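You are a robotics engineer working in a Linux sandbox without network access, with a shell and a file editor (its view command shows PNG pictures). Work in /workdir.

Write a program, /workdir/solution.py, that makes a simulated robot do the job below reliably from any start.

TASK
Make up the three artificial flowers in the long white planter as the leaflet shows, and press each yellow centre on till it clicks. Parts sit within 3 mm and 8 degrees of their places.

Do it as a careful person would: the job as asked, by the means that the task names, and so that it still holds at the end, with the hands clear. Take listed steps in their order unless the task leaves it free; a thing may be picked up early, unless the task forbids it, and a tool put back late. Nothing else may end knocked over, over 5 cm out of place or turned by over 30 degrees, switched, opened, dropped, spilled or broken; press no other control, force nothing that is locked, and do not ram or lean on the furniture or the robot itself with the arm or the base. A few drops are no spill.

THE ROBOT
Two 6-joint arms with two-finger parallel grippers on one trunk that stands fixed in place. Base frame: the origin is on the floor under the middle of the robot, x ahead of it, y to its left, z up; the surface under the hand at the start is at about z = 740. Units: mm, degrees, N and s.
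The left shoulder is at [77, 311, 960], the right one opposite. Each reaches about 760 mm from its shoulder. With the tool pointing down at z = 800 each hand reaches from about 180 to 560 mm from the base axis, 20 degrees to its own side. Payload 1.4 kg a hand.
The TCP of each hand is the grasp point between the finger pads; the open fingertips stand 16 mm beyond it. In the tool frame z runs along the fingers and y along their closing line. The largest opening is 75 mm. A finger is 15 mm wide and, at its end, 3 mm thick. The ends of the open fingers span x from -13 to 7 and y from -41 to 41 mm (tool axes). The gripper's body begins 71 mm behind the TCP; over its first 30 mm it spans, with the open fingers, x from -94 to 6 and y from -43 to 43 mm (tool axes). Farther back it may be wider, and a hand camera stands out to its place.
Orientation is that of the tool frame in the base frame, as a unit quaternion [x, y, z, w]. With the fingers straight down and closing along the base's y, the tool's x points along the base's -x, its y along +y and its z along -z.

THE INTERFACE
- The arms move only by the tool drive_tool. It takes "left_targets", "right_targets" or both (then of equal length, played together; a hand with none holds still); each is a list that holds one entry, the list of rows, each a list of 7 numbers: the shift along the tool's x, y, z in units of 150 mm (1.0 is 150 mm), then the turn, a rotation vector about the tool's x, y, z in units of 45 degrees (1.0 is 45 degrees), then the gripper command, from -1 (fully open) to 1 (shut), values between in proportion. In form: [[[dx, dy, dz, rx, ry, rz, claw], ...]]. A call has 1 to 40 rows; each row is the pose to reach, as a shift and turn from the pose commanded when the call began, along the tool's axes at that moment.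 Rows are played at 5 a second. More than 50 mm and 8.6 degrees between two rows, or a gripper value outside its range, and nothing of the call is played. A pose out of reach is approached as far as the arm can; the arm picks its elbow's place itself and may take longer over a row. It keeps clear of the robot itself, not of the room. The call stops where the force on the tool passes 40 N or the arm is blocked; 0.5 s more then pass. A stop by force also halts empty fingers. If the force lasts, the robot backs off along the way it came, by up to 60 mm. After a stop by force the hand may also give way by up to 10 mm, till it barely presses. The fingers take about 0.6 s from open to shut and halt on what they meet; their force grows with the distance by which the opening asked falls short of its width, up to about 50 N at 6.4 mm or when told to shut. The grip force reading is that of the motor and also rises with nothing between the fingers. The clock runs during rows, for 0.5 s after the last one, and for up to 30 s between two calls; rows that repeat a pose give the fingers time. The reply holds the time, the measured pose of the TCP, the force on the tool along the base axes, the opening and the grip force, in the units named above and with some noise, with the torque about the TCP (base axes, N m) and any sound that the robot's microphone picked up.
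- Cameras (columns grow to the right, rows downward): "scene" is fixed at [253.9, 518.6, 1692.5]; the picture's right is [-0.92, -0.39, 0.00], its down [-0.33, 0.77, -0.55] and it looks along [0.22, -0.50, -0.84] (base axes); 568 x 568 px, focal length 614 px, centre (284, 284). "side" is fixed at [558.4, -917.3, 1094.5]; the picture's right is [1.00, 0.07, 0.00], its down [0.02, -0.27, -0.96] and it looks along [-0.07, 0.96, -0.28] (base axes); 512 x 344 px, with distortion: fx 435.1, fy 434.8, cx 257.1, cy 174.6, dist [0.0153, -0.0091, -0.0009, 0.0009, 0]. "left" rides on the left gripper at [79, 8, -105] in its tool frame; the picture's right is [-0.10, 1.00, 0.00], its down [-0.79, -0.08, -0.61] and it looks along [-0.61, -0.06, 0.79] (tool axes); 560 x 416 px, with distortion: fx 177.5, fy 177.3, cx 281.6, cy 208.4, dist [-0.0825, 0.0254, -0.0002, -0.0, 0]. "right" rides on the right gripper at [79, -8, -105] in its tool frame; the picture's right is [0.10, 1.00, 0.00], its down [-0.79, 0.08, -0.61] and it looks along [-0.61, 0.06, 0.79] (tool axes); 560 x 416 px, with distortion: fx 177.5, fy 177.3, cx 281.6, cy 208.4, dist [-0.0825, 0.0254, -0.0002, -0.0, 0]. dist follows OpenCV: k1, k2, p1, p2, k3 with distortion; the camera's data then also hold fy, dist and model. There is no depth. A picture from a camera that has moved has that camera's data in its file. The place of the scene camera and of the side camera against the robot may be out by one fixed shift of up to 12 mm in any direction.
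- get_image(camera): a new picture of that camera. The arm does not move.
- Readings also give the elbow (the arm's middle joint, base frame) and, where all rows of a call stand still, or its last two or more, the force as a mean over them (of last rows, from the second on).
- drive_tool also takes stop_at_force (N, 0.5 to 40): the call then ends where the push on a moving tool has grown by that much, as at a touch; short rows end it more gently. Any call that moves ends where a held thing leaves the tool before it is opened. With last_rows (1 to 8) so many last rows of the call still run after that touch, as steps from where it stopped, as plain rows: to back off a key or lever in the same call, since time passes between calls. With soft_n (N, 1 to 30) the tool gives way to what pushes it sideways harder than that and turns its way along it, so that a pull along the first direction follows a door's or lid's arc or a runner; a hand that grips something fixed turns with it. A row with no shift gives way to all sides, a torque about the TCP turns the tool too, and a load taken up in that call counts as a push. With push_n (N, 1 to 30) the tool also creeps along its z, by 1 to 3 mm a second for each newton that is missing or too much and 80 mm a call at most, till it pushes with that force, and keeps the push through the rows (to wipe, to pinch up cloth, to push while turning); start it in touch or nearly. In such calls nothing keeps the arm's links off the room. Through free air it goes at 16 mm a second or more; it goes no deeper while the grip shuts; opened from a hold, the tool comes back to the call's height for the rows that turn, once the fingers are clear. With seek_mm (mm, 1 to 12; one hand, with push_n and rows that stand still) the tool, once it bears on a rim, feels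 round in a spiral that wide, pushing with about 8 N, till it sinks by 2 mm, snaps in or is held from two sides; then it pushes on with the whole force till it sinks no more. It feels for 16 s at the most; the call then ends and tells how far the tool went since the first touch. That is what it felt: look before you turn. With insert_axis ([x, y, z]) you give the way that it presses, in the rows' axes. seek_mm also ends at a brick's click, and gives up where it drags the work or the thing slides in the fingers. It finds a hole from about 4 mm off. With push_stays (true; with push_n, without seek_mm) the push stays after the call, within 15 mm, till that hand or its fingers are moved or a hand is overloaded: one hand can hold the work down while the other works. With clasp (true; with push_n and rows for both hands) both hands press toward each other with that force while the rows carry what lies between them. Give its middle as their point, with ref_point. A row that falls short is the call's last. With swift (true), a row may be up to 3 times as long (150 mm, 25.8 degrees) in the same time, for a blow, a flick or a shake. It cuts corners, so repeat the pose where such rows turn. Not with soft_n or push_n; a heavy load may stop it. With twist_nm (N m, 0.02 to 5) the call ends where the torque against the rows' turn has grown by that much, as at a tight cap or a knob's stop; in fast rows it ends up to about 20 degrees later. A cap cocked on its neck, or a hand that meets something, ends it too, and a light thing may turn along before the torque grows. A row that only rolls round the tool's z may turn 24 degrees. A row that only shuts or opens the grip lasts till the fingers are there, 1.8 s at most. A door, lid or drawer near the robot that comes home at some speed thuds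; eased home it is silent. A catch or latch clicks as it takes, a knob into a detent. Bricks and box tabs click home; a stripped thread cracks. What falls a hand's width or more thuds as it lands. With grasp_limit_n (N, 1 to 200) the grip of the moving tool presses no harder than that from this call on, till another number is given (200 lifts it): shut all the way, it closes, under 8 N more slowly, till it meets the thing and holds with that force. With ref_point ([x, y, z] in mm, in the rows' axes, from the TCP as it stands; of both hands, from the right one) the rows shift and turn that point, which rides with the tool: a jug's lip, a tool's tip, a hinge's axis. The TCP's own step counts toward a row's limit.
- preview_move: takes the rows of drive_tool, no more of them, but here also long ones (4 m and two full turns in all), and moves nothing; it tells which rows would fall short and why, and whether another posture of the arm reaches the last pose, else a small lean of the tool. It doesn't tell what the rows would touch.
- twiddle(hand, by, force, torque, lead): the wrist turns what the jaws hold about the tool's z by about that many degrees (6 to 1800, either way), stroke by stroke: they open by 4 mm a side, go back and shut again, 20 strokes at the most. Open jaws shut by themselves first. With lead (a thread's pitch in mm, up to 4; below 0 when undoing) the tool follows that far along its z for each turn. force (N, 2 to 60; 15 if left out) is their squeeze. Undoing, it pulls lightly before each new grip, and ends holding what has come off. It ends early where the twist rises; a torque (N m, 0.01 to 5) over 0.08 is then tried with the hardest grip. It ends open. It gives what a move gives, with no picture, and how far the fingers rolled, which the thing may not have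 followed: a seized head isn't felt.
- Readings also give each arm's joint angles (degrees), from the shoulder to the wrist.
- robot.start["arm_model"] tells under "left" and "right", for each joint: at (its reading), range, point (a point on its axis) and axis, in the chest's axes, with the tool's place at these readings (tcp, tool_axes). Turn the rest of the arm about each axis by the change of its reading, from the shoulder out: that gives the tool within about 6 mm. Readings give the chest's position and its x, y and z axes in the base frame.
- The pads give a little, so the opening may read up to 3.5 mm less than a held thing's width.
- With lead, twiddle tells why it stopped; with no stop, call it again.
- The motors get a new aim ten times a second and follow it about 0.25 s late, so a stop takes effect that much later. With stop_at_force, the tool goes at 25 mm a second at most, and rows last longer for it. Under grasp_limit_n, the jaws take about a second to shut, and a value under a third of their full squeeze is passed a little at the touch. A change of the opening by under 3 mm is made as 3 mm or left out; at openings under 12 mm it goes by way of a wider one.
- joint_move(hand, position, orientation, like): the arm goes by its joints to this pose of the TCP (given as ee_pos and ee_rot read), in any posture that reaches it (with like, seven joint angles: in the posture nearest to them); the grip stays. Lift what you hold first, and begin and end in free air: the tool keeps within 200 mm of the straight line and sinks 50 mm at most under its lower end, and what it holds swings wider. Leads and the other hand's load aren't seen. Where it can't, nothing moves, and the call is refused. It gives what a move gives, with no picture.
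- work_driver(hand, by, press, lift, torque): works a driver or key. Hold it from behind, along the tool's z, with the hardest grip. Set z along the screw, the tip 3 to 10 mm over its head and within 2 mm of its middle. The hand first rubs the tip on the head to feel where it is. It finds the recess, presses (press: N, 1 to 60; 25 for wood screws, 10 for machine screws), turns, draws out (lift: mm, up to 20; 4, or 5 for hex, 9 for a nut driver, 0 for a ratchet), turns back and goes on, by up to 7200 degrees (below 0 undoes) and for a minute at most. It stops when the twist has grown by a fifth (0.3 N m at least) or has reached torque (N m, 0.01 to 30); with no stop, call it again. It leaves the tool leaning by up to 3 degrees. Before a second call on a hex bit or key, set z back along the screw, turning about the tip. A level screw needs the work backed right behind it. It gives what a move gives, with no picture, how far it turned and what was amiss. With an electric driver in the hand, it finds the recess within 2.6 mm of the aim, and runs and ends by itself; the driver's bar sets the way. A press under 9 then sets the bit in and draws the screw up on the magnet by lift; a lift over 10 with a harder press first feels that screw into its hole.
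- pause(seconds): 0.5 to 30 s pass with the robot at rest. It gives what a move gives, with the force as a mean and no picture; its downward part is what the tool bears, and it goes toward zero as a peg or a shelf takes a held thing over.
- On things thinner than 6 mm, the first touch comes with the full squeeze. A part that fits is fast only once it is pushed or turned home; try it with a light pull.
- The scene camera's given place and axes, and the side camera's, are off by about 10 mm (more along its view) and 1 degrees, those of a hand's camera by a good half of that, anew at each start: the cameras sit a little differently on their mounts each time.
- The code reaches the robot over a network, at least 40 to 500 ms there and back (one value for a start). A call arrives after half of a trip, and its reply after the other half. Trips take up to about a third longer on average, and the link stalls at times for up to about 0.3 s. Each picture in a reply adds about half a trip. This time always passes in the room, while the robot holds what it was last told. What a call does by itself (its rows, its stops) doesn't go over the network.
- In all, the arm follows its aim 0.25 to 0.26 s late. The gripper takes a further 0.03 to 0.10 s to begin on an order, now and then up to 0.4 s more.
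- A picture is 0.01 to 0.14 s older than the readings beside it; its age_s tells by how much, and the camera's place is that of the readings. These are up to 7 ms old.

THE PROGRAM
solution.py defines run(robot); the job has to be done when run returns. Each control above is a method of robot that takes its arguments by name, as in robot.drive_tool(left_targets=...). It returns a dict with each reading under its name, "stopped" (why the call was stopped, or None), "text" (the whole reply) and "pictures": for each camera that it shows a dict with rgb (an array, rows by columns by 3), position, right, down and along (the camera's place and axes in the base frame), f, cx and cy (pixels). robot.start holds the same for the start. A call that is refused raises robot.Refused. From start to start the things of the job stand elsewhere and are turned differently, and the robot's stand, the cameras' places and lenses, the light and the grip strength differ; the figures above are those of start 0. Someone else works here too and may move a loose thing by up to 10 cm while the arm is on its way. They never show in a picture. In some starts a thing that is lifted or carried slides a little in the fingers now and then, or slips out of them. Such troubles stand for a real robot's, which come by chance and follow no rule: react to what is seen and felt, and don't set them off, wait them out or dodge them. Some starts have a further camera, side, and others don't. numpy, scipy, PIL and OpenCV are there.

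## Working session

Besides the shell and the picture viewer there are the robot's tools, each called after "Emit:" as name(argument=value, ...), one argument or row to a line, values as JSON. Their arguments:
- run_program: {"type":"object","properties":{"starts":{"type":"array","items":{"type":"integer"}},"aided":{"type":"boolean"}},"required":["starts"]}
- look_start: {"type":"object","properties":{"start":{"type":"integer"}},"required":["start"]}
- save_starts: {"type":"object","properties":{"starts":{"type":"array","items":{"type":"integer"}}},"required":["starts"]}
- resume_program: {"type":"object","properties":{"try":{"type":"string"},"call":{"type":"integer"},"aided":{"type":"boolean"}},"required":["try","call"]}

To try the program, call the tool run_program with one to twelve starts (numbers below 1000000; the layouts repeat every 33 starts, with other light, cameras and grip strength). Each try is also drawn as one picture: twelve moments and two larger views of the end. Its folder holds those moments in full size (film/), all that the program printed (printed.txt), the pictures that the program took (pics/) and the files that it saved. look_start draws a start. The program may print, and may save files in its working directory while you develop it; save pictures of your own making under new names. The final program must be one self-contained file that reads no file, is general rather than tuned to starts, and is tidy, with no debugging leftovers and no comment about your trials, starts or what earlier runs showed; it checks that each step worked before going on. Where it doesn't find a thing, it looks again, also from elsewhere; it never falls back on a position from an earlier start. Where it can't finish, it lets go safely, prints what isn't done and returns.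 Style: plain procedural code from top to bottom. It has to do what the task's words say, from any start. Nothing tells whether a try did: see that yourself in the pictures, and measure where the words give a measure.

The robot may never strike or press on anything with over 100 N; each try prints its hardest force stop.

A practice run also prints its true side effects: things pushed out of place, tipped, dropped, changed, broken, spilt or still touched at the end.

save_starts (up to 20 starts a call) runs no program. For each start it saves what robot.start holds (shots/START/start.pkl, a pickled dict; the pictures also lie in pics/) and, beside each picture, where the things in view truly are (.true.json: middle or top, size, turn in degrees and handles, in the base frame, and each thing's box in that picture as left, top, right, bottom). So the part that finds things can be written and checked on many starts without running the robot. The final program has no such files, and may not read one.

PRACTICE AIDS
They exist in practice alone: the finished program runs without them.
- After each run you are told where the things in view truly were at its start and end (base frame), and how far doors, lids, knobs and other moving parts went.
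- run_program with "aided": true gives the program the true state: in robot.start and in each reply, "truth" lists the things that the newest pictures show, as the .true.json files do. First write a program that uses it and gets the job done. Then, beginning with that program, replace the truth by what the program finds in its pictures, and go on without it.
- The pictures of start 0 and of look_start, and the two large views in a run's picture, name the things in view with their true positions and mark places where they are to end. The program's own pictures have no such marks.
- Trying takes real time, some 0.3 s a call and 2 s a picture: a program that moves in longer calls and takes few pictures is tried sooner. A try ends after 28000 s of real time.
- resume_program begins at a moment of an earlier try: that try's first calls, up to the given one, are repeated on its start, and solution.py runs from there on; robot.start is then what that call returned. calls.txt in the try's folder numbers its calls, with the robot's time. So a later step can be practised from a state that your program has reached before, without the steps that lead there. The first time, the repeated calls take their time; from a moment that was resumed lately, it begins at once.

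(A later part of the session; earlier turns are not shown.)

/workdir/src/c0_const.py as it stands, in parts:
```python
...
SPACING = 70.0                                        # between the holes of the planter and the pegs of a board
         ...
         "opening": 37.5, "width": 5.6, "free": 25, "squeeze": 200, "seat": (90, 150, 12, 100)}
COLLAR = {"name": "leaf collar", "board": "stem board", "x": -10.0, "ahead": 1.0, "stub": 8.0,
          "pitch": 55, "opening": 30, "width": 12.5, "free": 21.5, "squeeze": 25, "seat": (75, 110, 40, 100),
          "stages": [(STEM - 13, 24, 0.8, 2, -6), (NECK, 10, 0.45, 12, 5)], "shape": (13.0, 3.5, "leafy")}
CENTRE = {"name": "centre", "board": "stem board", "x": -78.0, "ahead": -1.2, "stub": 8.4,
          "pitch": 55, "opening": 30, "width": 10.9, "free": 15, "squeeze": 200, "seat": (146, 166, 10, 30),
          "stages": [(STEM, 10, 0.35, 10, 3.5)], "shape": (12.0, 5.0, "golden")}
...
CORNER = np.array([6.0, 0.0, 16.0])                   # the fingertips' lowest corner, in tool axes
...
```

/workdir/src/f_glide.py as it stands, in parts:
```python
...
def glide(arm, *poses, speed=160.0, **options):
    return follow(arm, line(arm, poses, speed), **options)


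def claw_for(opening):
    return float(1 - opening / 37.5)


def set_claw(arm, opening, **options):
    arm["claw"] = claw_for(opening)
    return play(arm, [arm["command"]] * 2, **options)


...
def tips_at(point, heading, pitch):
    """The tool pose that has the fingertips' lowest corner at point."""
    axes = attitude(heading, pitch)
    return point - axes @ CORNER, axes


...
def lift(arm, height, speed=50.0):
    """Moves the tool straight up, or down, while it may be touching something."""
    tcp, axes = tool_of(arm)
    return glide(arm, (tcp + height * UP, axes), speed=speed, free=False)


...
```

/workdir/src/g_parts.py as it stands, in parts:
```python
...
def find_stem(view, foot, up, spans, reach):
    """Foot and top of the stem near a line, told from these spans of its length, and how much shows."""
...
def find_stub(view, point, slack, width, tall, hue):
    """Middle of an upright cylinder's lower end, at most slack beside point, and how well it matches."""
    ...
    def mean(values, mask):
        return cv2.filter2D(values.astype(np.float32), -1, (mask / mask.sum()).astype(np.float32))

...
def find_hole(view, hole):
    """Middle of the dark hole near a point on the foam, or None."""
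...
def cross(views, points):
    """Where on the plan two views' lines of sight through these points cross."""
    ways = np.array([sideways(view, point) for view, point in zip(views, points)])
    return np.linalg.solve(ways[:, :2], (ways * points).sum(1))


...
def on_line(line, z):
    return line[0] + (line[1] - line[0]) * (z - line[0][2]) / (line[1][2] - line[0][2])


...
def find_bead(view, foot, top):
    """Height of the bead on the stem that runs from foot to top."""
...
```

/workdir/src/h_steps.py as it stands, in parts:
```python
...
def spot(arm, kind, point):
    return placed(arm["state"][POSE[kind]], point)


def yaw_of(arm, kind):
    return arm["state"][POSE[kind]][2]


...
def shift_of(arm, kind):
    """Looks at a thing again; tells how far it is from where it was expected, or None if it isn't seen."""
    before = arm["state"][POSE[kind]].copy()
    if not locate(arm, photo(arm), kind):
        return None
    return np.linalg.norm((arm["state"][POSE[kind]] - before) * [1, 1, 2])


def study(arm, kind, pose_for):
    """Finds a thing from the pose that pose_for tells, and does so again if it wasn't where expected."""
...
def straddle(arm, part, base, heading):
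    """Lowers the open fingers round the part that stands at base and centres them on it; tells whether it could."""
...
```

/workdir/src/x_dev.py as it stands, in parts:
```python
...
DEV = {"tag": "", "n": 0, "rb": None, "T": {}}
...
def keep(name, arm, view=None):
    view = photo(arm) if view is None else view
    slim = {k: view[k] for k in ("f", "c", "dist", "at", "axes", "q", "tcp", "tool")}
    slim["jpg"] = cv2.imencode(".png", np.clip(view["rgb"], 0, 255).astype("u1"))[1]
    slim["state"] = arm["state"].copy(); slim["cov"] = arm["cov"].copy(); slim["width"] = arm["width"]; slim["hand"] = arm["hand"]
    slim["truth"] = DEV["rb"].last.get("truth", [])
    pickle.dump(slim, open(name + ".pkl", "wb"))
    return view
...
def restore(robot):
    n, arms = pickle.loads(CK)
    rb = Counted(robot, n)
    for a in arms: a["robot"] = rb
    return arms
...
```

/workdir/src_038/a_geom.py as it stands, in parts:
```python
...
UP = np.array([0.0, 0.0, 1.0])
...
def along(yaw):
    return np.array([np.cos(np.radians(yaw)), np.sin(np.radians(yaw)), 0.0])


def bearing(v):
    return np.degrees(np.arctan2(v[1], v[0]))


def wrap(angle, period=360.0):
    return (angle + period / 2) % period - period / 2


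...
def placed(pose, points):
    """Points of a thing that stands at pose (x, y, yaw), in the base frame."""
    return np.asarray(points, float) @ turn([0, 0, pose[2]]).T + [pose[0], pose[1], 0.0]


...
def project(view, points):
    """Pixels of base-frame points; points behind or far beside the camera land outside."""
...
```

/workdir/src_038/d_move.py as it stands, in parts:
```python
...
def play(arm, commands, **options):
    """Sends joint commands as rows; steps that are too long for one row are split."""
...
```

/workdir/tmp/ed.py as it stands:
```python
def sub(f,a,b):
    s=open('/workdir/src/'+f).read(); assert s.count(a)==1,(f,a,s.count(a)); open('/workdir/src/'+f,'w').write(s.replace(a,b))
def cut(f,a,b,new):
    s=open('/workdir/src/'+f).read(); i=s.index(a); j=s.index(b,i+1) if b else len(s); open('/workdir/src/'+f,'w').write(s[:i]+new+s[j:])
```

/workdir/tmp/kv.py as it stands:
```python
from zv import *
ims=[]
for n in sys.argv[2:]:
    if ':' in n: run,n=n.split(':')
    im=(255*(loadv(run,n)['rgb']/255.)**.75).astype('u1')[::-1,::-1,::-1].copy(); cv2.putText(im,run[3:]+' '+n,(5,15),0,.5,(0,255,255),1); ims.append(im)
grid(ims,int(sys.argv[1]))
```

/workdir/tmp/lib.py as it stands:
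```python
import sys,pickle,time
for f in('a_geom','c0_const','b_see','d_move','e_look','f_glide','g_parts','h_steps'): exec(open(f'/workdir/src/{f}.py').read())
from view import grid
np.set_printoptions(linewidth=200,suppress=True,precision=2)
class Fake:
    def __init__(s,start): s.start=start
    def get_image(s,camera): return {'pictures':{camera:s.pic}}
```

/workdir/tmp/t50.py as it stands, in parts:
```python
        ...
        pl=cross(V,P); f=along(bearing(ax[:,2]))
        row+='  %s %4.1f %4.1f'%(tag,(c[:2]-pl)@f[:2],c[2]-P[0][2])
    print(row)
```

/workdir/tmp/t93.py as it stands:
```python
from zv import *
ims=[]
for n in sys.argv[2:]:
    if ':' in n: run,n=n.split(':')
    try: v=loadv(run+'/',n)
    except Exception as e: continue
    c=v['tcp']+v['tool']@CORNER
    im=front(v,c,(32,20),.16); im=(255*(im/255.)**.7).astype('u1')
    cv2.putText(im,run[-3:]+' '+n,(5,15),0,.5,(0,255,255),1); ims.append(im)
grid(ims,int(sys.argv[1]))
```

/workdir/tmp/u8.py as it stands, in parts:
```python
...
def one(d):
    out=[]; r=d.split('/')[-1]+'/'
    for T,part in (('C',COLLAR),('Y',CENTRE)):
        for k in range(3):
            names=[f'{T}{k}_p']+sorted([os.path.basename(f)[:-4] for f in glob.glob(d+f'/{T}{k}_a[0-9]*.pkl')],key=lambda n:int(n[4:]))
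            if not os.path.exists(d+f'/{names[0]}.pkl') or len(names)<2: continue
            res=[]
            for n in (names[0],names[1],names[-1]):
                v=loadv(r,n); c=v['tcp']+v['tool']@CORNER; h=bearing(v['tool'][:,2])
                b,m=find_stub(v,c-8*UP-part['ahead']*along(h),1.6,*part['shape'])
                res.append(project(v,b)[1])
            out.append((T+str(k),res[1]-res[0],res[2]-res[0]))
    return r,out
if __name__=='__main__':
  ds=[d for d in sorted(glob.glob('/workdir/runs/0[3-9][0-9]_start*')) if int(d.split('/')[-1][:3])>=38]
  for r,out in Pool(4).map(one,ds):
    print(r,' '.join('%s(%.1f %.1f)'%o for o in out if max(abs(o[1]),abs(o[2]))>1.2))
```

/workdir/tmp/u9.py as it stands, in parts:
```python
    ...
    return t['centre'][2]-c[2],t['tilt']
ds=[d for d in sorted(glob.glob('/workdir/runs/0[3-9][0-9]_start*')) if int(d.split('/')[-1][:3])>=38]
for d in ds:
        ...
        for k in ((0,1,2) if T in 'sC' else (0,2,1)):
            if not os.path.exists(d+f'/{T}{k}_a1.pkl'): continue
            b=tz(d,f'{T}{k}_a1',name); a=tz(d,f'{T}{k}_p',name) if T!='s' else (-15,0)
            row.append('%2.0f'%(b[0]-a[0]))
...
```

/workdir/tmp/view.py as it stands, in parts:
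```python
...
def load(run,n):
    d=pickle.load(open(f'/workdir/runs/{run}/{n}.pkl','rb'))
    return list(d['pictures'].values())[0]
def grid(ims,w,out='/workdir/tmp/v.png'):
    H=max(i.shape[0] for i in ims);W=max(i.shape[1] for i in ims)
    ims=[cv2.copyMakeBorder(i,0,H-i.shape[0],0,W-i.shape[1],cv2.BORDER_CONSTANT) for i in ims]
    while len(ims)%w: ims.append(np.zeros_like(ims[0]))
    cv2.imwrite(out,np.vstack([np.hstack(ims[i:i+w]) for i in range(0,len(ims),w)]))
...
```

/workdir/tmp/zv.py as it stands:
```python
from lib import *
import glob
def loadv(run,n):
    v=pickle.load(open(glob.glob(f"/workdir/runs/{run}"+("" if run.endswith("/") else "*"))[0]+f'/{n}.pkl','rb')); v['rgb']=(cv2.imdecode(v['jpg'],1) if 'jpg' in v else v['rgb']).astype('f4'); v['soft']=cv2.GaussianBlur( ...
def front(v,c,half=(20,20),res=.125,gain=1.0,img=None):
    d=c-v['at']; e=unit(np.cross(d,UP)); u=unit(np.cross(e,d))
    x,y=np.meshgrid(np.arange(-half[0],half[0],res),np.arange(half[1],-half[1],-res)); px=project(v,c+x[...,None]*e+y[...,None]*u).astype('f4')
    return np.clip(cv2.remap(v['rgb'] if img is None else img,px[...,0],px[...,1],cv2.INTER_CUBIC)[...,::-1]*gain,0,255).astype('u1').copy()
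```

```bash
cd /workdir/tmp; cat > u10.py <<'E'
from zv import *
import os,re
from multiprocessing import Pool
def one(d):
    out=[]; r=d.split('/')[-1]+'/'
    for T,hw in (('L',18),('S',12)):
        for k in (0,2,1):
            names=[f'{T}{k}_p']+sorted([os.path.basename(f)[:-4] for f in glob.glob(d+f'/{T}{k}_a[0-9]*.pkl')],key=lambda n:int(n[4:]))
            if not os.path.exists(d+f'/{names[0]}.pkl') or len(names)<2: continue
            ims=[]
            for n in (names[0],names[1],names[-1]):
                v=loadv(r,n); c=v['tcp']+v['tool']@CORNER
                g=np.log(front(v,c+4*UP,(30,20),.25).mean(2).astype('f4')+10); g=cv2.GaussianBlur(g,(0,0),2)
                ims.append(np.abs(cv2.Sobel(g,-1,0,1)))
            t=ims[0][80-36:80+36,120-hw*4:120+hw*4]; res=[]
            for im in ims[1:]:
                m=cv2.matchTemplate(im[:,120-hw*4-4:120+hw*4+4],t,cv2.TM_CCOEFF_NORMED); i,j=np.unravel_index(m.argmax(),m.shape); res.append((i-44)*.25)
            out.append((T+str(k),*res))
    for k in range(3):
        if not os.path.exists(d+f'/s{k}_a1.pkl'): continue
        names=sorted([os.path.basename(f)[:-4] for f in glob.glob(d+f'/s{k}_a[0-9]*.pkl')],key=lambda n:int(n[4:])); res=[]
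        for n in (names[0],names[-1]):
            v=loadv(r,n); foot=v['tcp']-104*UP; st,sc=find_stem(v,foot,UP,[(6,69)],14); res.append(v['tcp'][2]-find_bead(v,on_line(st,foot[2]+55),on_line(st,foot[2]+92))-26)
        out.append(('s%d'%k,*res))
    return r,out
if __name__=='__main__':
  ds=[d for d in sorted(glob.glob('/workdir/runs/0[3-9][0-9]_start*')) if int(d.split('/')[-1][:3])>=39]
  for r,out in Pool(2).map(one,ds):
    print(r.replace('start',''),' '.join('%s(%.1f %.1f)'%o for o in out if o[0][0]!='s' and max(abs(o[1]),abs(o[2]))>1.4),'| s',' '.join('%.1f'%o[1]+('' if abs(o[2]-o[1])<1.3 else '>%.1f'%o[2]) for o in out if o[0][0]=='s'))
E
python u10.py
```

```text
039_136/  | s 10.8 8.1 7.5>-14.0
039_146/  | s 9.8 7.1 6.0>-14.0
039_153/  | s 8.4 5.0 4.3
039_155/  | s 8.7>-14.0 -14.0 -14.0
039_157/  | s 5.0 4.9 6.1
039_158/  | s 8.4 5.6 8.0
039_160/  | s 8.8 7.1 5.4
039_162/  | s 7.8 -14.0 -14.0
039_163/  | s 5.3 -14.0 6.5
039_164/  | s 7.5 8.1 -14.0>6.3
040_136/  | s 11.1 7.1 8.4
040_146/  | s 9.7 8.1 5.8>-14.0
040_153/  | s 6.7 6.2 4.9
040_160/  | s 9.2 4.9 5.8
040_165/  | s 8.8 6.8>8.3 6.7
040_166/  | s 6.8 7.2 2.7>1.3
040_167/  | s 10.5 7.4 -14.0
040_168/  | s 8.7 -14.0 -14.0
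041_168/  | s 8.4 -14.0 -14.0
041_169/  | s 11.6 9.5 10.0
041_170/  | s 6.6 4.3 4.8
041_171/  | s 7.3 4.4 4.1
041_172/  | s 8.7 6.9 7.8
041_173/  | s 8.4 8.1 7.7
041_174/ S0(1.8 1.8) | s 5.7 5.8 5.2
041_175/  | s 7.3 6.7 -14.0
041_176/  | s 7.0 6.6 4.0
041_177/  | s 7.6 4.9 7.8
041_178/  | s 8.5 7.1 3.7
041_179/  | s 8.7 -14.0 -14.0
```

```bash
cd /workdir; grep -n "COLLAR = " src_0*/c0_const.py | cut -c1-150; cat ck.sh; grep "CHECKPOINT C0" runs/041_start168/out.txt runs/041_start171/out.txt; ./mk.sh <<'E'
def run(robot):
    sys.stdout = open("out.txt", "w", buffering=1)
    L, R = restore(robot); arm = L; DEV["tag"] = "C0"
    def tr(base):
        T = [t for t in DEV["rb"].last["truth"] if "collar" in t["name"]]
        return min(T, key=lambda t: np.linalg.norm(np.array(t["centre"]) - base))
    n = 0
    for peg, turned in ((-1, -22), (0, 22), (1, 0)):
        part = dict(COLLAR); y0 = None; spun = 0
        def place(): return spot(arm, "stem board", [part["x"], SPACING * peg, 762.0]), yaw_of(arm, "stem board") + turned + spun
        def pose(back, up):
            base, heading = place()
            return tips_at(base + (part["stub"] + up) * UP + (part["ahead"] - back) * along(heading), heading, part["pitch"])
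        arm["claw"] = claw_for(30)
        study(arm, "stem board", lambda: pose(70, 70)); glide(arm, pose(0, 95), pose(0, 72), speed=90); shift_of(arm, "stem board")
        for stub in (6, 5, 4, 3):
            for ahead in (0, -2, 2):
                part.update(stub=stub, ahead=ahead); n += 1
                ok = straddle(arm, part, *place())
                a = tr(place()[0]); y0 = a["yaw"] if y0 is None else y0
                if ok:
                    set_claw(arm, 0, grasp_limit_n=25); play(arm, [arm["command"]] * 3); w = arm["width"]
                    keep(f"g{n}", arm); b = tr(place()[0])
                    print("TRIAL", n, "turned", turned, "stub", stub, "ahead", ahead, "w", w, "spin", b["yaw"] - a["yaw"], "tilt", b["tilt"], "d", np.subtract(b["centre"], a["centre"]))
                    set_claw(arm, 30)
                else: print("TRIAL", n, "no straddle")
                lift(arm, 40); spun = wrap(tr(place()[0])["yaw"] - y0, 180)
                if abs(spun) > 45: break
            if abs(spun) > 45: break
E
./ck.sh 041_start168 C0
```

```text
src_025/c0_const.py:19:COLLAR = {"name": "leaf collar", "board": "stem board", "x": -10.0, "grip": 771.0, "stub": 9.0, "pitch": 55,
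src_030/c0_const.py:20:COLLAR = {"name": "leaf collar", "board": "stem board", "x": -10.0, "grip": 771.0, "stub": 9.0, "pitch": 55,
src_033/c0_const.py:21:COLLAR = {"name": "leaf collar", "board": "stem board", "x": -10.0, "grip": 771.0, "stub": 9.0, "pitch": 55,
src_035/c0_const.py:26:COLLAR = {"name": "leaf collar", "board": "stem board", "x": -10.0, "grip": 771.0, "stub": 9.0, "pitch": 55,
src_038/c0_const.py:27:COLLAR = {"name": "leaf collar", "board": "stem board", "x": -10.0, "ahead": 2.0, "stub": 7.5,
#!/bin/bash
# appends a checkpoint of an earlier try to solution.py
python - "$1" "$2" >> /workdir/solution.py <<'P'
import sys,glob
print("CK =",repr(open(glob.glob(f'/workdir/runs/{sys.argv[1]}*')[0]+f'/ck_{sys.argv[2]}.pkl','rb').read()))
P
runs/041_start168/out.txt:CHECKPOINT C0 call 140 t 193.8
runs/041_start171/out.txt:CHECKPOINT C0 call 134 t 171.2
```

Emit:
resume_program(
  try="041_start168",
  call=140,
  aided=true,
)

```text
start 168: the program ran to its end; ended at 593 s after 283 calls; force stops 0; side effects: none; picture: runs/042_start168/film.png
truly, at the start (base frame, mm): flower planter middle [547.0, -34.0, 770.0], turned -83.0 degrees; flower stem middle [619.0, 346.0, 819.0], turned 97.0 degrees; leaf collar middle [550.0, 337.0, 772.0], turned 7.0 degrees; large petal ring middle [572.0, -317.0, 756.0], turned 89.0 degrees; small petal ring middle [486.0, -387.0, 757.0], turned 89.0 degrees; flower stem middle [627.0, 276.0, 819.0], turned 97.0 degrees; leaf collar middle [558.0, 268.0, 772.0], turned 7.0 degrees; large petal ring middle [571.0, -387.0, 756.0], turned 89.0 degrees; small petal ring middle [488.0, -247.0, 757.0], turned 89.0 degrees; flower stem middle [636.0, 207.0, 819.0], turned 97.0 degrees; leaf collar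 middle [566.0, 198.0, 772.0], turned 7.0 degrees; large petal ring middle [573.0, -247.0, 756.0], turned 89.0 degrees; small petal ring middle [487.0, -317.0, 757.0], turned 89.0 degrees; flower centre middle [482.0, 330.0, 770.0], turned 97.0 degrees; flower centre middle [490.0, 260.0, 770.0], turned 97.0 degrees; flower centre middle [499.0, 191.0, 770.0], turned 97.0 degrees
truly, at the end (base frame, mm): flower planter middle [547.0, -34.0, 770.0], turned -83.0 degrees; flower stem middle [540.0, 35.0, 829.0], turned 61.0 degrees; leaf collar middle [550.0, 336.0, 772.0], turned 7.0 degrees; large petal ring middle [572.0, -317.0, 756.0], turned 89.0 degrees; small petal ring middle [486.0, -387.0, 757.0], turned 89.0 degrees; flower stem middle [547.0, -34.0, 849.0], turned 65.0 degrees; leaf collar middle [559.0, 266.0, 772.0], turned 60.0 degrees; large petal ring middle [571.0, -387.0, 756.0], turned 89.0 degrees; small petal ring middle [488.0, -247.0, 757.0], turned 89.0 degrees; flower stem middle [555.0, -104.0, 829.0], turned 67.0 degrees; leaf collar middle [567.0, 197.0, 772.0], turned -18.0 degrees; large petal ring middle [573.0, -247.0, 756.0], turned 89.0 degrees; small petal ring middle [487.0, -317.0, 757.0], turned 89.0 degrees; flower centre middle [483.0, 329.0, 770.0], turned 97.0 degrees; flower centre middle [491.0, 259.0, 770.0], turned 97.0 degrees; flower centre middle [499.0, 190.0, 770.0], turned 97.0 degrees
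```

```bash
cd /workdir; grep -E "TRIAL|!!" runs/042_start168/out.txt | cut -c1-110; cd tmp; python t93.py 4 042_start168:g1 g2 g3 g4 g7 g10 g13 g16 g19 g22 g25 g28 g31 g33 g34 g36
```

```text
TRIAL 1 turned -22 stub 6 ahead 0 w 12.0 spin 0.0 tilt 0 d [0. 0. 0.]
TRIAL 2 turned -22 stub 6 ahead -2 w 12.0 spin 3.0 tilt 1 d [0. 1. 0.]
TRIAL 3 turned -22 stub 6 ahead 2 w 12.0 spin 0.0 tilt 0 d [-1.  0.  0.]
TRIAL 4 turned -22 stub 5 ahead 0 w 12.0 spin -3.0 tilt 0 d [-1. -1.  0.]
TRIAL 5 turned -22 stub 5 ahead -2 w 12.0 spin 0.0 tilt 0 d [-1. -1.  0.]
TRIAL 6 turned -22 stub 5 ahead 2 w 12.0 spin -1.0 tilt 0 d [0. 0. 0.]
TRIAL 7 turned -22 stub 4 ahead 0 w 11.8 spin 0.0 tilt 0 d [0. 0. 0.]
TRIAL 8 turned -22 stub 4 ahead -2 w 12.2 spin -4.0 tilt 0 d [0. 0. 0.]
TRIAL 9 no straddle
TRIAL 10 no straddle
TRIAL 11 no straddle
TRIAL 12 no straddle
TRIAL 13 turned 22 stub 6 ahead 0 w 11.8 spin 0.0 tilt 0 d [0. 0. 0.]
TRIAL 14 turned 22 stub 6 ahead -2 w 12.0 spin 0.0 tilt 0 d [0. 0. 0.]
TRIAL 15 turned 22 stub 6 ahead 2 w 12.0 spin 0.0 tilt 1 d [1. 0. 0.]
TRIAL 16 turned 22 stub 5 ahead 0 w 12.0 spin 0.0 tilt 0 d [0. 0. 0.]
TRIAL 17 turned 22 stub 5 ahead -2 w 12.0 spin 0.0 tilt 0 d [ 0. -1.  0.]
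TRIAL 18 turned 22 stub 5 ahead 2 w 12.0 spin 1.0 tilt 2 d [0. 0. 0.]
TRIAL 19 turned 22 stub 4 ahead 0 w 12.3 spin 6.0 tilt 1 d [0. 0. 0.]
TRIAL 20 turned 22 stub 4 ahead -2 w 12.0 spin 0.0 tilt 0 d [0. 0. 0.]
TRIAL 21 turned 22 stub 4 ahead 2 w 12.2 spin 36.0 tilt 0 d [0. 0. 0.]
TRIAL 22 turned 22 stub 3 ahead 0 w 12.3 spin 9.0 tilt 0 d [ 0. -1.  0.]
TRIAL 23 no straddle
TRIAL 24 no straddle
TRIAL 25 no straddle
TRIAL 26 no straddle
TRIAL 27 no straddle
TRIAL 28 no straddle
TRIAL 29 no straddle
TRIAL 30 no straddle
TRIAL 31 no straddle
TRIAL 32 no straddle
TRIAL 33 no straddle
TRIAL 34 no straddle
```

View /workdir/tmp/v.png

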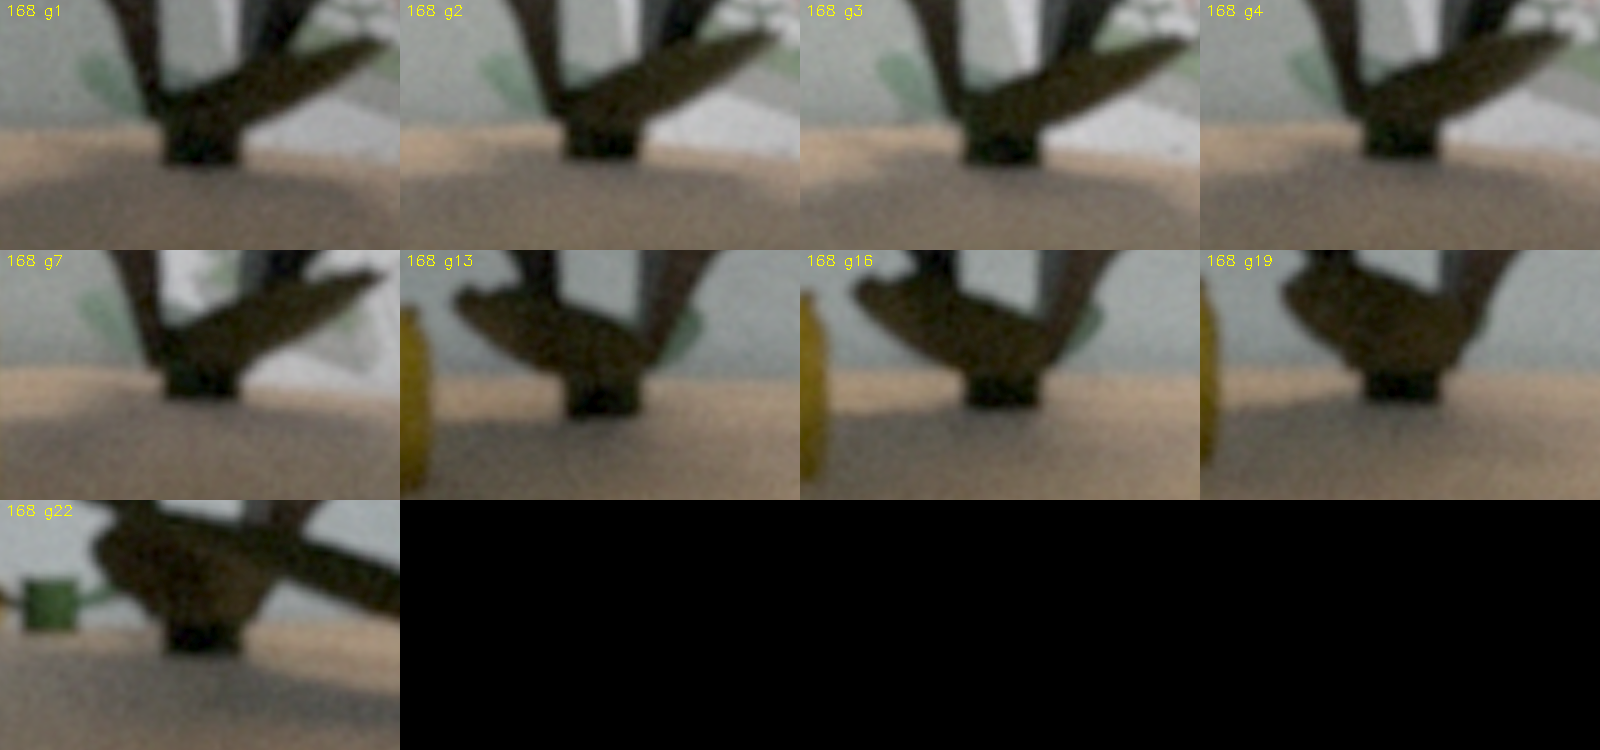

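```bash
cd /workdir; grep -E "TRIAL|LEVEL|NOTE peg" runs/042_start168/out.txt | sed 's/  */ /g' | cut -c1-90 | sed -n '1,62p'; grep -E "NOTE peg" runs/042_start168/out.txt | awk '{printf "%.2f ", $NF}'
```

```text
 LEVEL 0 [ 0.6 2.4 -0.2] [-0.1 -1.1 0.8] rest 0.6 match 3.4
 LEVEL 1 [ 1. 0.7 -0.5] [-0. -0.5 1. ] rest 1.0 match 3.1
TRIAL 1 turned -22 stub 6 ahead 0 w 12.0 spin 0.0 tilt 0 d [0. 0. 0.]
 LEVEL 0 [ 0.6 0.6 -1.4] [-0. -0.4 1. ] rest 1.4 match 3.3
TRIAL 2 turned -22 stub 6 ahead -2 w 12.0 spin 3.0 tilt 1 d [0. 1. 0.]
 LEVEL 0 [ 0.6 -0.9 -0.2] [0. 0.6 0.5] rest 0.6 match 3.4
 LEVEL 1 [ 0.6 -0.7 -0.3] [0. 0.6 0.8] rest 0.7 match 3.2
TRIAL 3 turned -22 stub 6 ahead 2 w 12.0 spin 0.0 tilt 0 d [-1. 0. 0.]
 LEVEL 0 [-0.5 -0.6 -1.5] [0. 0.4 1. ] rest 0.7 match 3.6
 LEVEL 1 [ 0.7 0.1 -0.5] [-0. -0.3 1. ] rest 0.9 match 3.4
TRIAL 4 turned -22 stub 5 ahead 0 w 12.0 spin -3.0 tilt 0 d [-1. -1. 0.]
 LEVEL 0 [-1. -1.2 -1.6] [0.1 0.8 1. ] rest 0.4 match 3.1
 LEVEL 1 [-0.6 -0.4 -0.9] [0. 0.3 1. ] rest 0.2 match 3.3
 LEVEL 2 [ 0.1 -0.9 -0.3] [0.1 0.8 1.2] rest 0.2 match 3.2
TRIAL 5 turned -22 stub 5 ahead -2 w 12.0 spin 0.0 tilt 0 d [-1. -1. 0.]
 LEVEL 0 [0.7 0.2 0.8] [0. 0.5 1. ] rest 0.1 match 3.2
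 LEVEL 1 [0.8 0.5 0.9] [0. 0.1 1. ] rest 0.1 match 3.4
 LEVEL 2 [-0.6 -0. -0.6] [0. 0.2 1. ] rest 0.0 match 3.4
TRIAL 6 turned -22 stub 5 ahead 2 w 12.0 spin -1.0 tilt 0 d [0. 0. 0.]
 LEVEL 0 [ 0.5 -1.5 -1. ] [0.1 0.7 1. ] rest 1.1 match 3.5
 LEVEL 1 [ 0.6 0.5 -0.7] [-0. -0.2 0.8] rest 0.9 match 3.2
TRIAL 7 turned -22 stub 4 ahead 0 w 11.8 spin 0.0 tilt 0 d [0. 0. 0.]
 LEVEL 0 [ 1.6 -0.7 0.3] [0. 0.5 0.8] rest 0.9 match 3.2
 LEVEL 1 [ 1.3 0.8 -0.3] [0. 0.3 1. ] rest 1.1 match 3.2
 LEVEL 2 [ 0.3 0.1 -0.9] [0. 0.5 0.8] rest 0.8 match 3.0
TRIAL 8 turned -22 stub 4 ahead -2 w 12.2 spin -4.0 tilt 0 d [0. 0. 0.]
 NOTE peg not seen C0 0.003926115
TRIAL 9 no straddle
 NOTE peg not seen C0 7.201781e-05
TRIAL 10 no straddle
 NOTE peg not seen C0 5.574656e-34
TRIAL 11 no straddle
 NOTE peg not seen C0 1.6942122e-09
TRIAL 12 no straddle
 LEVEL 0 [-0.3 0.4 0.1] [-0. -0.5 0.5] rest 0.3 match 3.1
TRIAL 13 turned 22 stub 6 ahead 0 w 11.8 spin 0.0 tilt 0 d [0. 0. 0.]
 LEVEL 0 [1.2 0.6 0.3] [-0.1 -1.8 0.5] rest 0.6 match 3.1
 LEVEL 1 [0.9 0.3 0.2] [-0.2 -2.4 0.8] rest 0.4 match 3.2
TRIAL 14 turned 22 stub 6 ahead -2 w 12.0 spin 0.0 tilt 0 d [0. 0. 0.]
 LEVEL 0 [ 0.8 -1.3 0.6] [-0. -0.7 0.8] rest 0.2 match 3.1
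 LEVEL 1 [-0.3 -0.6 -0.4] [-0.1 -1. 0.8] rest 0.1 match 3.0
TRIAL 15 turned 22 stub 6 ahead 2 w 12.0 spin 0.0 tilt 1 d [1. 0. 0.]
 LEVEL 0 [1.5 0.4 0.3] [-0.1 -1.5 1. ] rest 0.8 match 3.2
 LEVEL 1 [ 0.4 -0.2 -0.7] [-0.1 -1.5 1.2] rest 0.8 match 3.2
TRIAL 16 turned 22 stub 5 ahead 0 w 12.0 spin 0.0 tilt 0 d [0. 0. 0.]
 LEVEL 0 [-0.5 2.6 -0.7] [-0.2 -3.2 0.8] rest 0.1 match 2.9
 LEVEL 1 [-0.6 2.3 -0.5] [-0.2 -3.5 0.8] rest 0.1 match 3.0
 LEVEL 2 [-0.2 -0.5 -0.2] [-0.2 -2.7 1.2] rest 0.1 match 3.2
TRIAL 17 turned 22 stub 5 ahead -2 w 12.0 spin 0.0 tilt 0 d [ 0. -1. 0.]
 LEVEL 0 [ 0.6 -1.6 -0.1] [-0.1 -1.1 1.2] rest 0.6 match 3.2
 LEVEL 1 [-0.4 -0.2 -0. ] [-0.2 -2.5 1. ] rest 0.2 match 3.2
TRIAL 18 turned 22 stub 5 ahead 2 w 12.0 spin 1.0 tilt 2 d [0. 0. 0.]
 LEVEL 0 [2. 1.8 0.5] [-0.2 -2.7 0.8] rest 1.0 match 3.1
 LEVEL 1 [ 1.2 0.1 -0.3] [-0.2 -2.7 0.8] rest 1.0 match 3.0
TRIAL 19 turned 22 stub 4 ahead 0 w 12.3 spin 6.0 tilt 1 d [0. 0. 0.]
 LEVEL 0 [0.5 1.6 0.5] [-0.2 -2.4 0.2] rest 0.1 match 2.9
 LEVEL 1 [ 0.4 0.8 -0.1] [-0.2 -2.1 0.8] rest 0.3 match 3.0
TRIAL 20 turned 22 stub 4 ahead -2 w 12.0 spin 0.0 tilt 0 d [0. 0. 0.]
 LEVEL 0 [-1. 1.5 -0.8] [-0.1 -1.9 0.5] rest 0.2 match 3.1
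 LEVEL 1 [-0.5 1.3 -0.7] [-0.1 -1.7 0.8] rest 0.1 match 3.0
 LEVEL 2 [0.2 0.3 0.5] [-0.1 -1.5 0.5] rest 0.2 match 3.2
TRIAL 21 turned 22 stub 4 ahead 2 w 12.2 spin 36.0 tilt 0 d [0. 0. 0.]
0.00 0.00 0.00 0.00 0.67 0.39 0.84 0.49 0.56 0.47 0.41 0.41 0.73 0.51 0.57 0.44 
```

```bash
cd /workdir/tmp; cat > u11.py <<'E'
from zv import *
import os,re
from multiprocessing import Pool
T=sys.argv[1]; part={'C':COLLAR,'Y':CENTRE}[T]
def one(d):
    out=[]; r=d.split('/')[-1]+'/'
    for k in range(3):
        if not os.path.exists(d+f'/{T}{k}_a1.pkl'): out.append(None); continue
        vs=[loadv(r,f'{T}{k}_{x}1') for x in 'aw']; v=vs[0]; c=v['tcp']+v['tool']@CORNER; h=bearing(v['tool'][:,2])
        p=c-8*UP-part['ahead']*along(h)
        pts,m=zip(*[find_stub(w,p,s,*part['shape']) for w,s in zip(vs,(1.6,10))])
        pl=cross(vs,pts); out.append(((c[:2]-pl)@along(h)[:2],c[2]-pts[0][2]))
    return r,out
if __name__=='__main__':
  ds=[d for d in sorted(glob.glob('/workdir/runs/0[3-9][0-9]_start*')) if int(d.split('/')[-1][:3]) in map(int,sys.argv[2:])]
  for r,out in Pool(2).map(one,ds):
    print(r.replace('start',''),' | '.join('%4.1f %4.1f'%o if o else '-' for o in out))
E
python u11.py C 40 41
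```

```text
040_136/ -1.8  8.5 | -1.7  7.2 |  0.4  9.2
040_146/ -1.1  8.0 | -4.2  7.2 |  0.2  7.8
040_153/ -4.2  8.8 | -1.2  7.5 |  1.6  7.5
040_160/ -3.5  8.5 | -1.7  8.0 |  3.9  6.8
040_165/  1.5  6.5 | -2.4  7.5 |  3.9 11.0
040_166/ -1.0  7.0 | -2.2  8.8 |  3.4  8.2
040_167/ -0.7 10.5 | -2.7  7.2 | -
040_168/ -4.4  7.5 | -2.8  8.0 |  4.9  6.8
041_168/ -3.5  9.0 | -3.8  8.0 |  4.0  8.0
041_169/ -4.4 12.2 | - | -
041_170/ -6.7  7.5 | -4.8  8.0 |  2.4  9.0
041_171/ -3.3  9.0 | -1.8  8.0 |  1.2  8.2
041_172/ -2.5 12.0 | -2.9  8.8 | -
041_173/ -4.1  8.5 | -2.1  8.5 |  3.1  8.0
041_174/ -4.0  7.0 | -2.7 11.5 |  0.9  8.5
041_175/ -3.7  8.2 | -3.7  7.8 | -1.8  8.0
041_176/ -2.7  9.2 | -2.2  8.5 |  2.1  8.0
041_177/ -3.0  7.8 | -3.5  7.8 |  2.0  6.8
041_178/ -4.6  9.2 | -2.7  9.8 |  1.9  7.8
041_179/  0.1  8.2 | -1.5  7.5 |  0.5  7.2
```

```bash
cd /workdir/tmp; cat > u12.py <<'E'
from zv import *
ims=[]
for n in sys.argv[2:]:
    if ':' in n: run,n=n.split(':')
    try: a,w=loadv(run+'/',n+'_a1'),loadv(run+'/',n+'_w1')
    except Exception as e: continue
    c=a['tcp']+a['tool']@CORNER
    im=front(w,c,(24,18),.18); im=(255*(im/255.)**.6).astype('u1')
    cv2.putText(im,run[:3]+run[-4:]+' '+n,(5,15),0,.5,(0,255,255),1); ims.append(im)
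grid(ims,int(sys.argv[1]))
E
python u12.py 6 040_start168:C0 C1 C2 041_start168:C0 C1 C2 041_start170:C0 C1 C2 041_start175:C0 C1 C2 041_start177:C0 C1 C2 041_start179:C0 C1 C2 040_start160:C0 C1 C2 040_start165:C0 C1 C2
```

```text
(no output)
```

View /workdir/tmp/v.png

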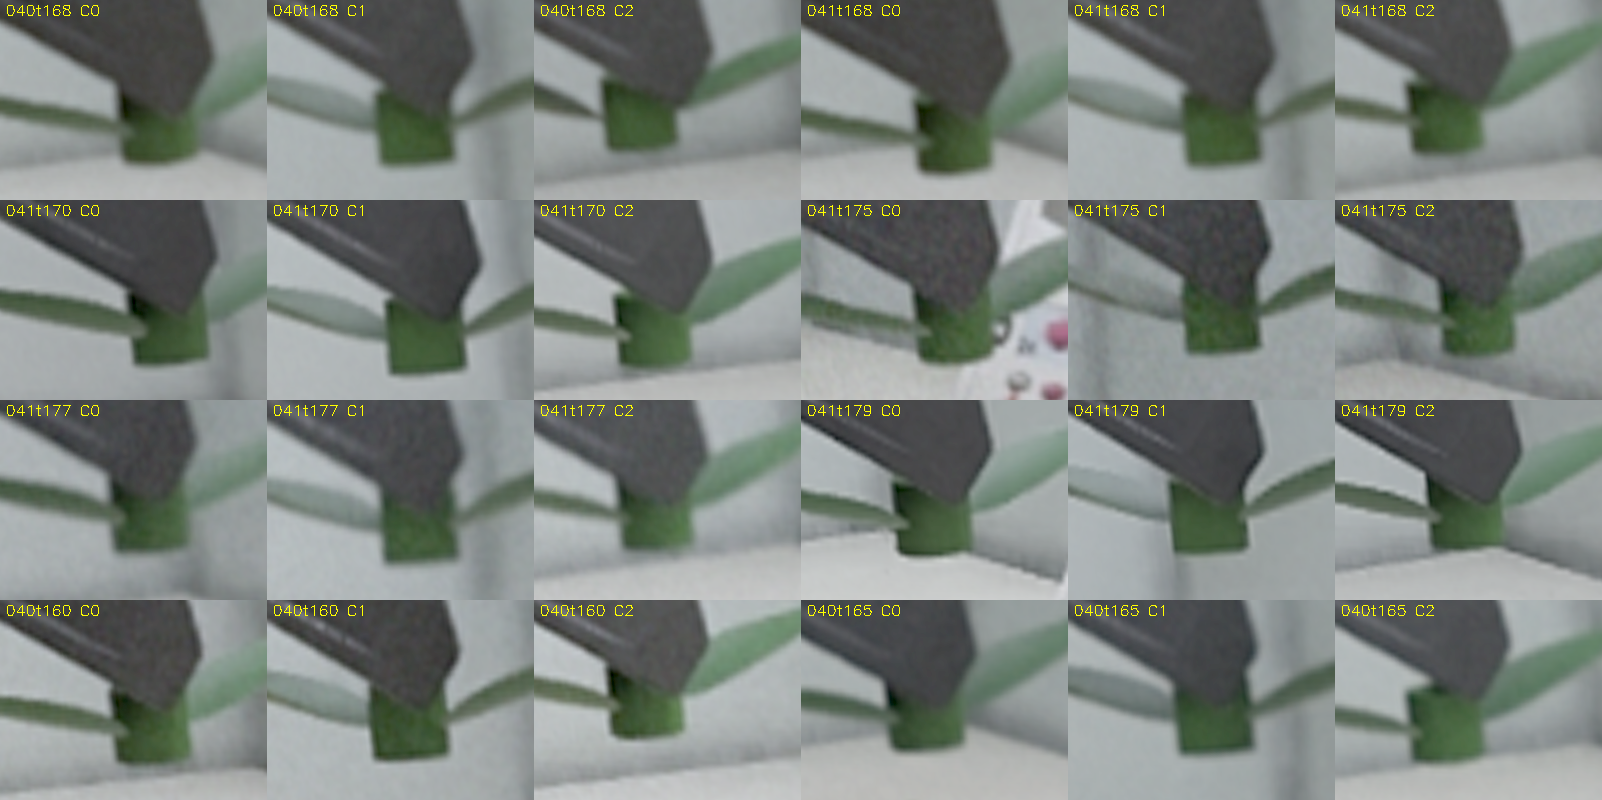

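```bash
cd /workdir/tmp; python - <<'E'
from ed import *
sub('c0_const.py','"ahead": 1.0, "stub": 8.0,','"ahead": -1.0, "stub": 5.6,')
E
awk '/^===== s0/,/^END s0/' ../runs/041_start173/out.txt | sed 's/  */ /g' | cut -c1-140; python kv.py 3 041_start173/:s0_a1 s0_w1 s0_w4 s0_a5 s0_w5
```

```text
===== s0 call 26 t 39.8
CHECKPOINT s0 call 26 t 39.8
 locate left stem board True 0.80 [585.5 319.8 -20.5] [ 0. 0.3 0.3 0.3 0. -0.1]
 claw 0 5.8 (612 232 819 y69 t0) -> (612 234 820 y68 t1)
 lift 25.0 [-1.9 0.6 20.4] w 5.8 (610 234 839 y68 t1)
 locate left planter True 0.93 [559.7 -78.7 -85.6] [ 0. 0.2 0.2 0.2 -0. 0. ]
 NOTE shift s0 left planter 27.222425609390548
 locate left planter True 0.93 [560.5 -79. -85.5] [ 0. 0.2 0.2 0.1 0. -0.1]
 locate right planter True 0.97 [563.1 -66.1 -86.2] [-0. 0.1 -0.1 -0. 0. 0.1]
 1 NOT SEEN (566 -145 898 y34 t1)
 dip -6.0 [ 0.1 -0. 1.2] (566 -145 899 y34 t1)
 2 NOT SEEN (566 -145 899 y34 t1)
 dip -6.0 [-0.1 -0.4 0.8] (566 -145 899 y34 t1)
 3 NOT SEEN (566 -145 899 y34 t1)
 dip -6.0 [0. 1.1 0.2] (566 -145 900 y34 t1)
 4 NOT SEEN (565 -145 899 y34 t1)
 aligned None
 THREAD s0 None sights 4
 locate left planter True 0.93 [560.1 -79.6 -85.6] [-0. 0.1 0.1 0.1 0. -0. ]
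 locate right planter True 0.96 [564. -66.2 -86.5] [-0. -0. -0. 0. -0.1 0.1]
 5 miss [-5.1 4.6] h 18.6 twist [ 1.1 1.3 -0. ] (565 -144 892 y34 t1)
 6 miss [-1.8 0.7] h -5.4 twist [-0.3 -0.3 0. ] (558 -139 868 y34 t2)
 dip -15.7 [ 1. -0.6 13.7] (559 -140 882 y34 t1)
 7 miss [-0.1 0.3] h 7.8 twist [ 0.4 0.6 -0. ] (559 -139 882 y34 t1)
 aligned 7.804471526131579
 dip 19.8 [ -1. -0.2 -13.7] (558 -139 868 y34 t2)
 THREAD s0 5.922646762809563 sights 7
 lift -34.6 [ 0.1 0.1 -26.8] w 5.8 (558 -138 842 y34 t2)
 claw 25 24.7 (558 -138 842 y34 t2) -> (557 -136 829 y34 t0)
 CONFIRM 564 100 True
END s0 t 110.6 st(-1 1 0 t0) P(554 -67 y-87)Traceback (most recent call last):
  File "/workdir/tmp/kv.py", line 5, in <module>
    im=(255*(loadv(run,n)['rgb']/255.)**.75).astype('u1')[::-1,::-1,::-1].copy(); cv2.putText(im,run[3:]+' '+n,(5,15),0,.5,(0,255,255),1); ims.append(im)
             ~~~~~^^^^^^^
  File "/workdir/tmp/zv.py", line 4, in loadv
    v=pickle.load(open(glob.glob(f"/workdir/runs/{run}"+("" if run.endswith("/") else "*"))[0]+f'/{n}.pkl','rb')); v['rgb']=(cv2.imdecode(v['jpg'],1) if 'jpg' in v else v['rgb']).astype('f4'); v['soft']=cv2.GaussianBlur(v['rgb'],(0,0),.8); balance(v,np.ones(3)); return v
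                  ~~~~^^^^^^^^^^^^^^^^^^^^^^^^^^^^^^^^^^^^^^^^^^^^^^^^^^^^^^^^^^^^^^^^^^^^^^^^^^^^^^^^^^^^^^^^^^
FileNotFoundError: [Errno 2] No such file or directory: '/workdir/runs/041_start173//s0_a5.pkl'
```

View /workdir/tmp/v.png

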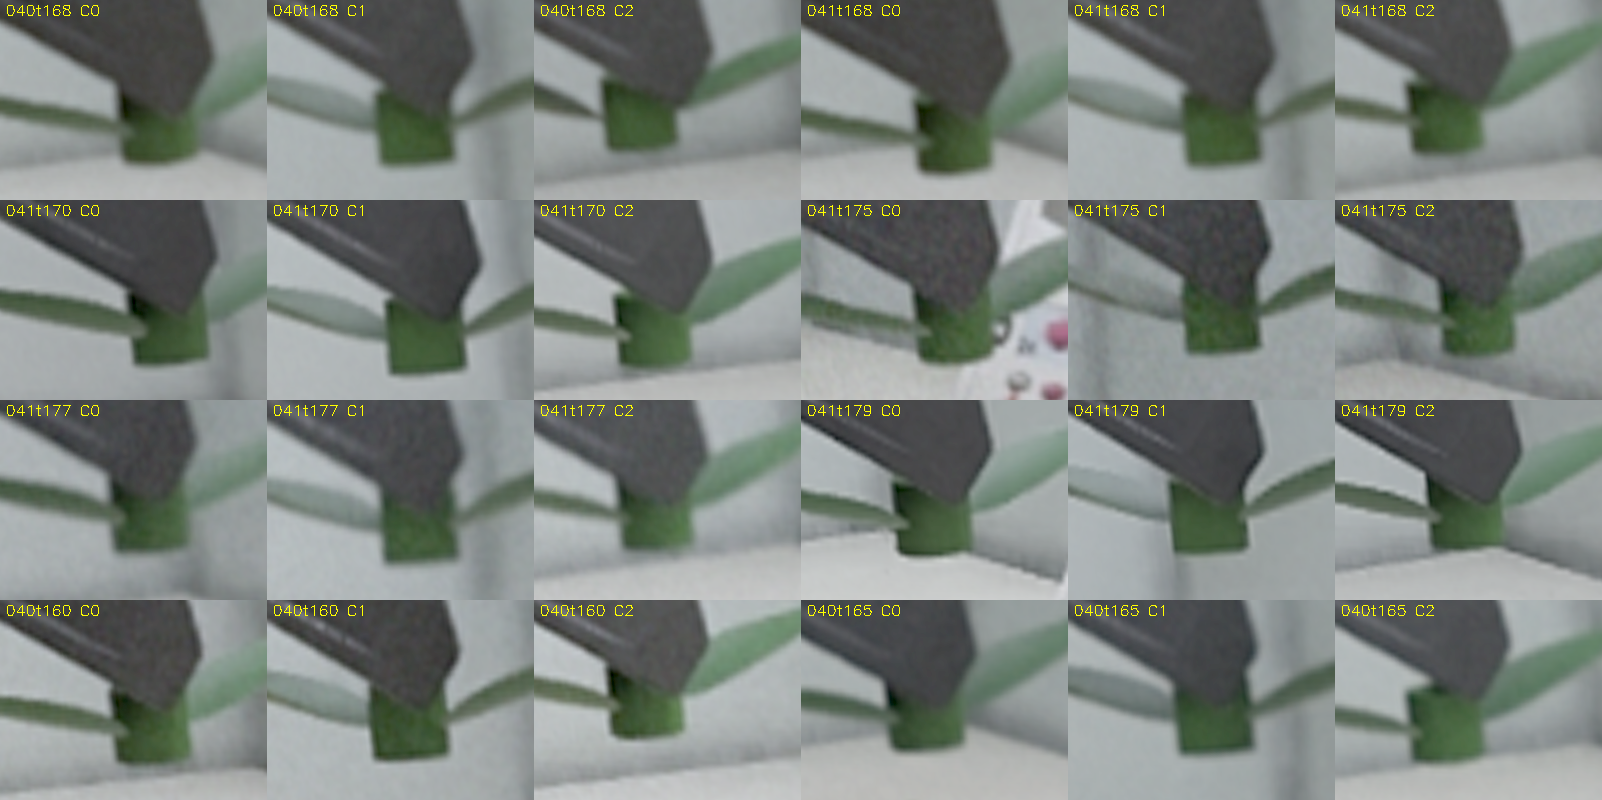

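```bash
cd /workdir/tmp; python kv.py 2 041_start173/:s0_a1 s0_w1; python - <<'E'
from zv import *
for s in (168,170,171,173,174,175,176,177,178,179):
    print(s,[pickle.load(open(f'/workdir/runs/041_start{s}/ck_{t}.pkl','rb'))[1][0]['lead'][:,1:3].ravel() for t in ('s0','s1','C0')])
a,w=loadv('041_start173/','s0_a1'),loadv('041_start173/','s0_w1')
foot=a['tcp']-104*UP; hole=placed(a['state'][18:21],[70,0,797])
print(a['q'],[find_stem(v,foot,UP,[(6,69)],14)[1] for v in (a,w)],[find_hole(v,hole) for v in (a,w)],hole,[project(v,hole) for v in (a,w)])
E
```

```text
168 [array([ 1.2 ,  0.89, -1.6 , -1.14]), array([ 1.57,  0.95, -1.6 , -1.28]), array([ 1.38,  0.94, -1.6 , -1.29])]
170 [array([ 1.27,  0.86, -1.59, -1.18]), array([ 1.54,  0.86, -1.59, -1.31]), array([ 1.47,  0.68, -1.59, -1.32])]
171 [array([ 1.23,  0.9 , -1.54, -1.25]), array([ 1.57,  0.87, -1.54, -1.34]), array([ 1.34,  1.04, -1.54, -1.39])]
173 [array([ 1.19,  0.97, -1.45, -1.16]), array([ 1.26,  0.86, -1.63, -1.22]), array([ 1.45,  0.92, -1.63, -1.29])]
174 [array([ 1.14,  0.92, -1.53, -1.15]), array([ 1.34,  0.92, -1.53, -1.3 ]), array([ 1.27,  1.03, -1.53, -1.28])]
175 [array([ 1.29,  0.95, -1.52, -1.29]), array([ 1.42,  0.87, -1.52, -1.29]), array([ 1.36,  0.92, -1.52, -1.42])]
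176 [array([ 1.27,  0.89, -1.67, -1.25]), array([ 1.29,  0.85, -1.67, -1.16]), array([ 1.46,  0.77, -1.67, -1.16])]
177 [array([ 1.27,  0.78, -1.48, -1.31]), array([ 1.5 ,  0.83, -1.48, -1.3 ]), array([ 1.31,  0.89, -1.48, -1.33])]
178 [array([ 1.33,  0.86, -1.68, -1.23]), array([ 1.4 ,  0.88, -1.82, -1.19]), array([ 1.42,  0.89, -1.82, -1.35])]
179 [array([ 1.28,  0.74, -1.62, -1.2 ]), array([ 1.39,  0.9 , -1.62, -1.17]), array([ 1.47,  0.85, -1.62, -1.25])]
[41.62 60.05 40.8  22.7  91.07  2.95] [np.float64(0.9622002253456722), np.float64(0.9756225707039)] [None, array([ 566.25, -149.06,  797.  ])] [ 565.99 -148.84  797.  ] [array([253.3 ,  -5.33]), array([405.62,  93.45])]
```

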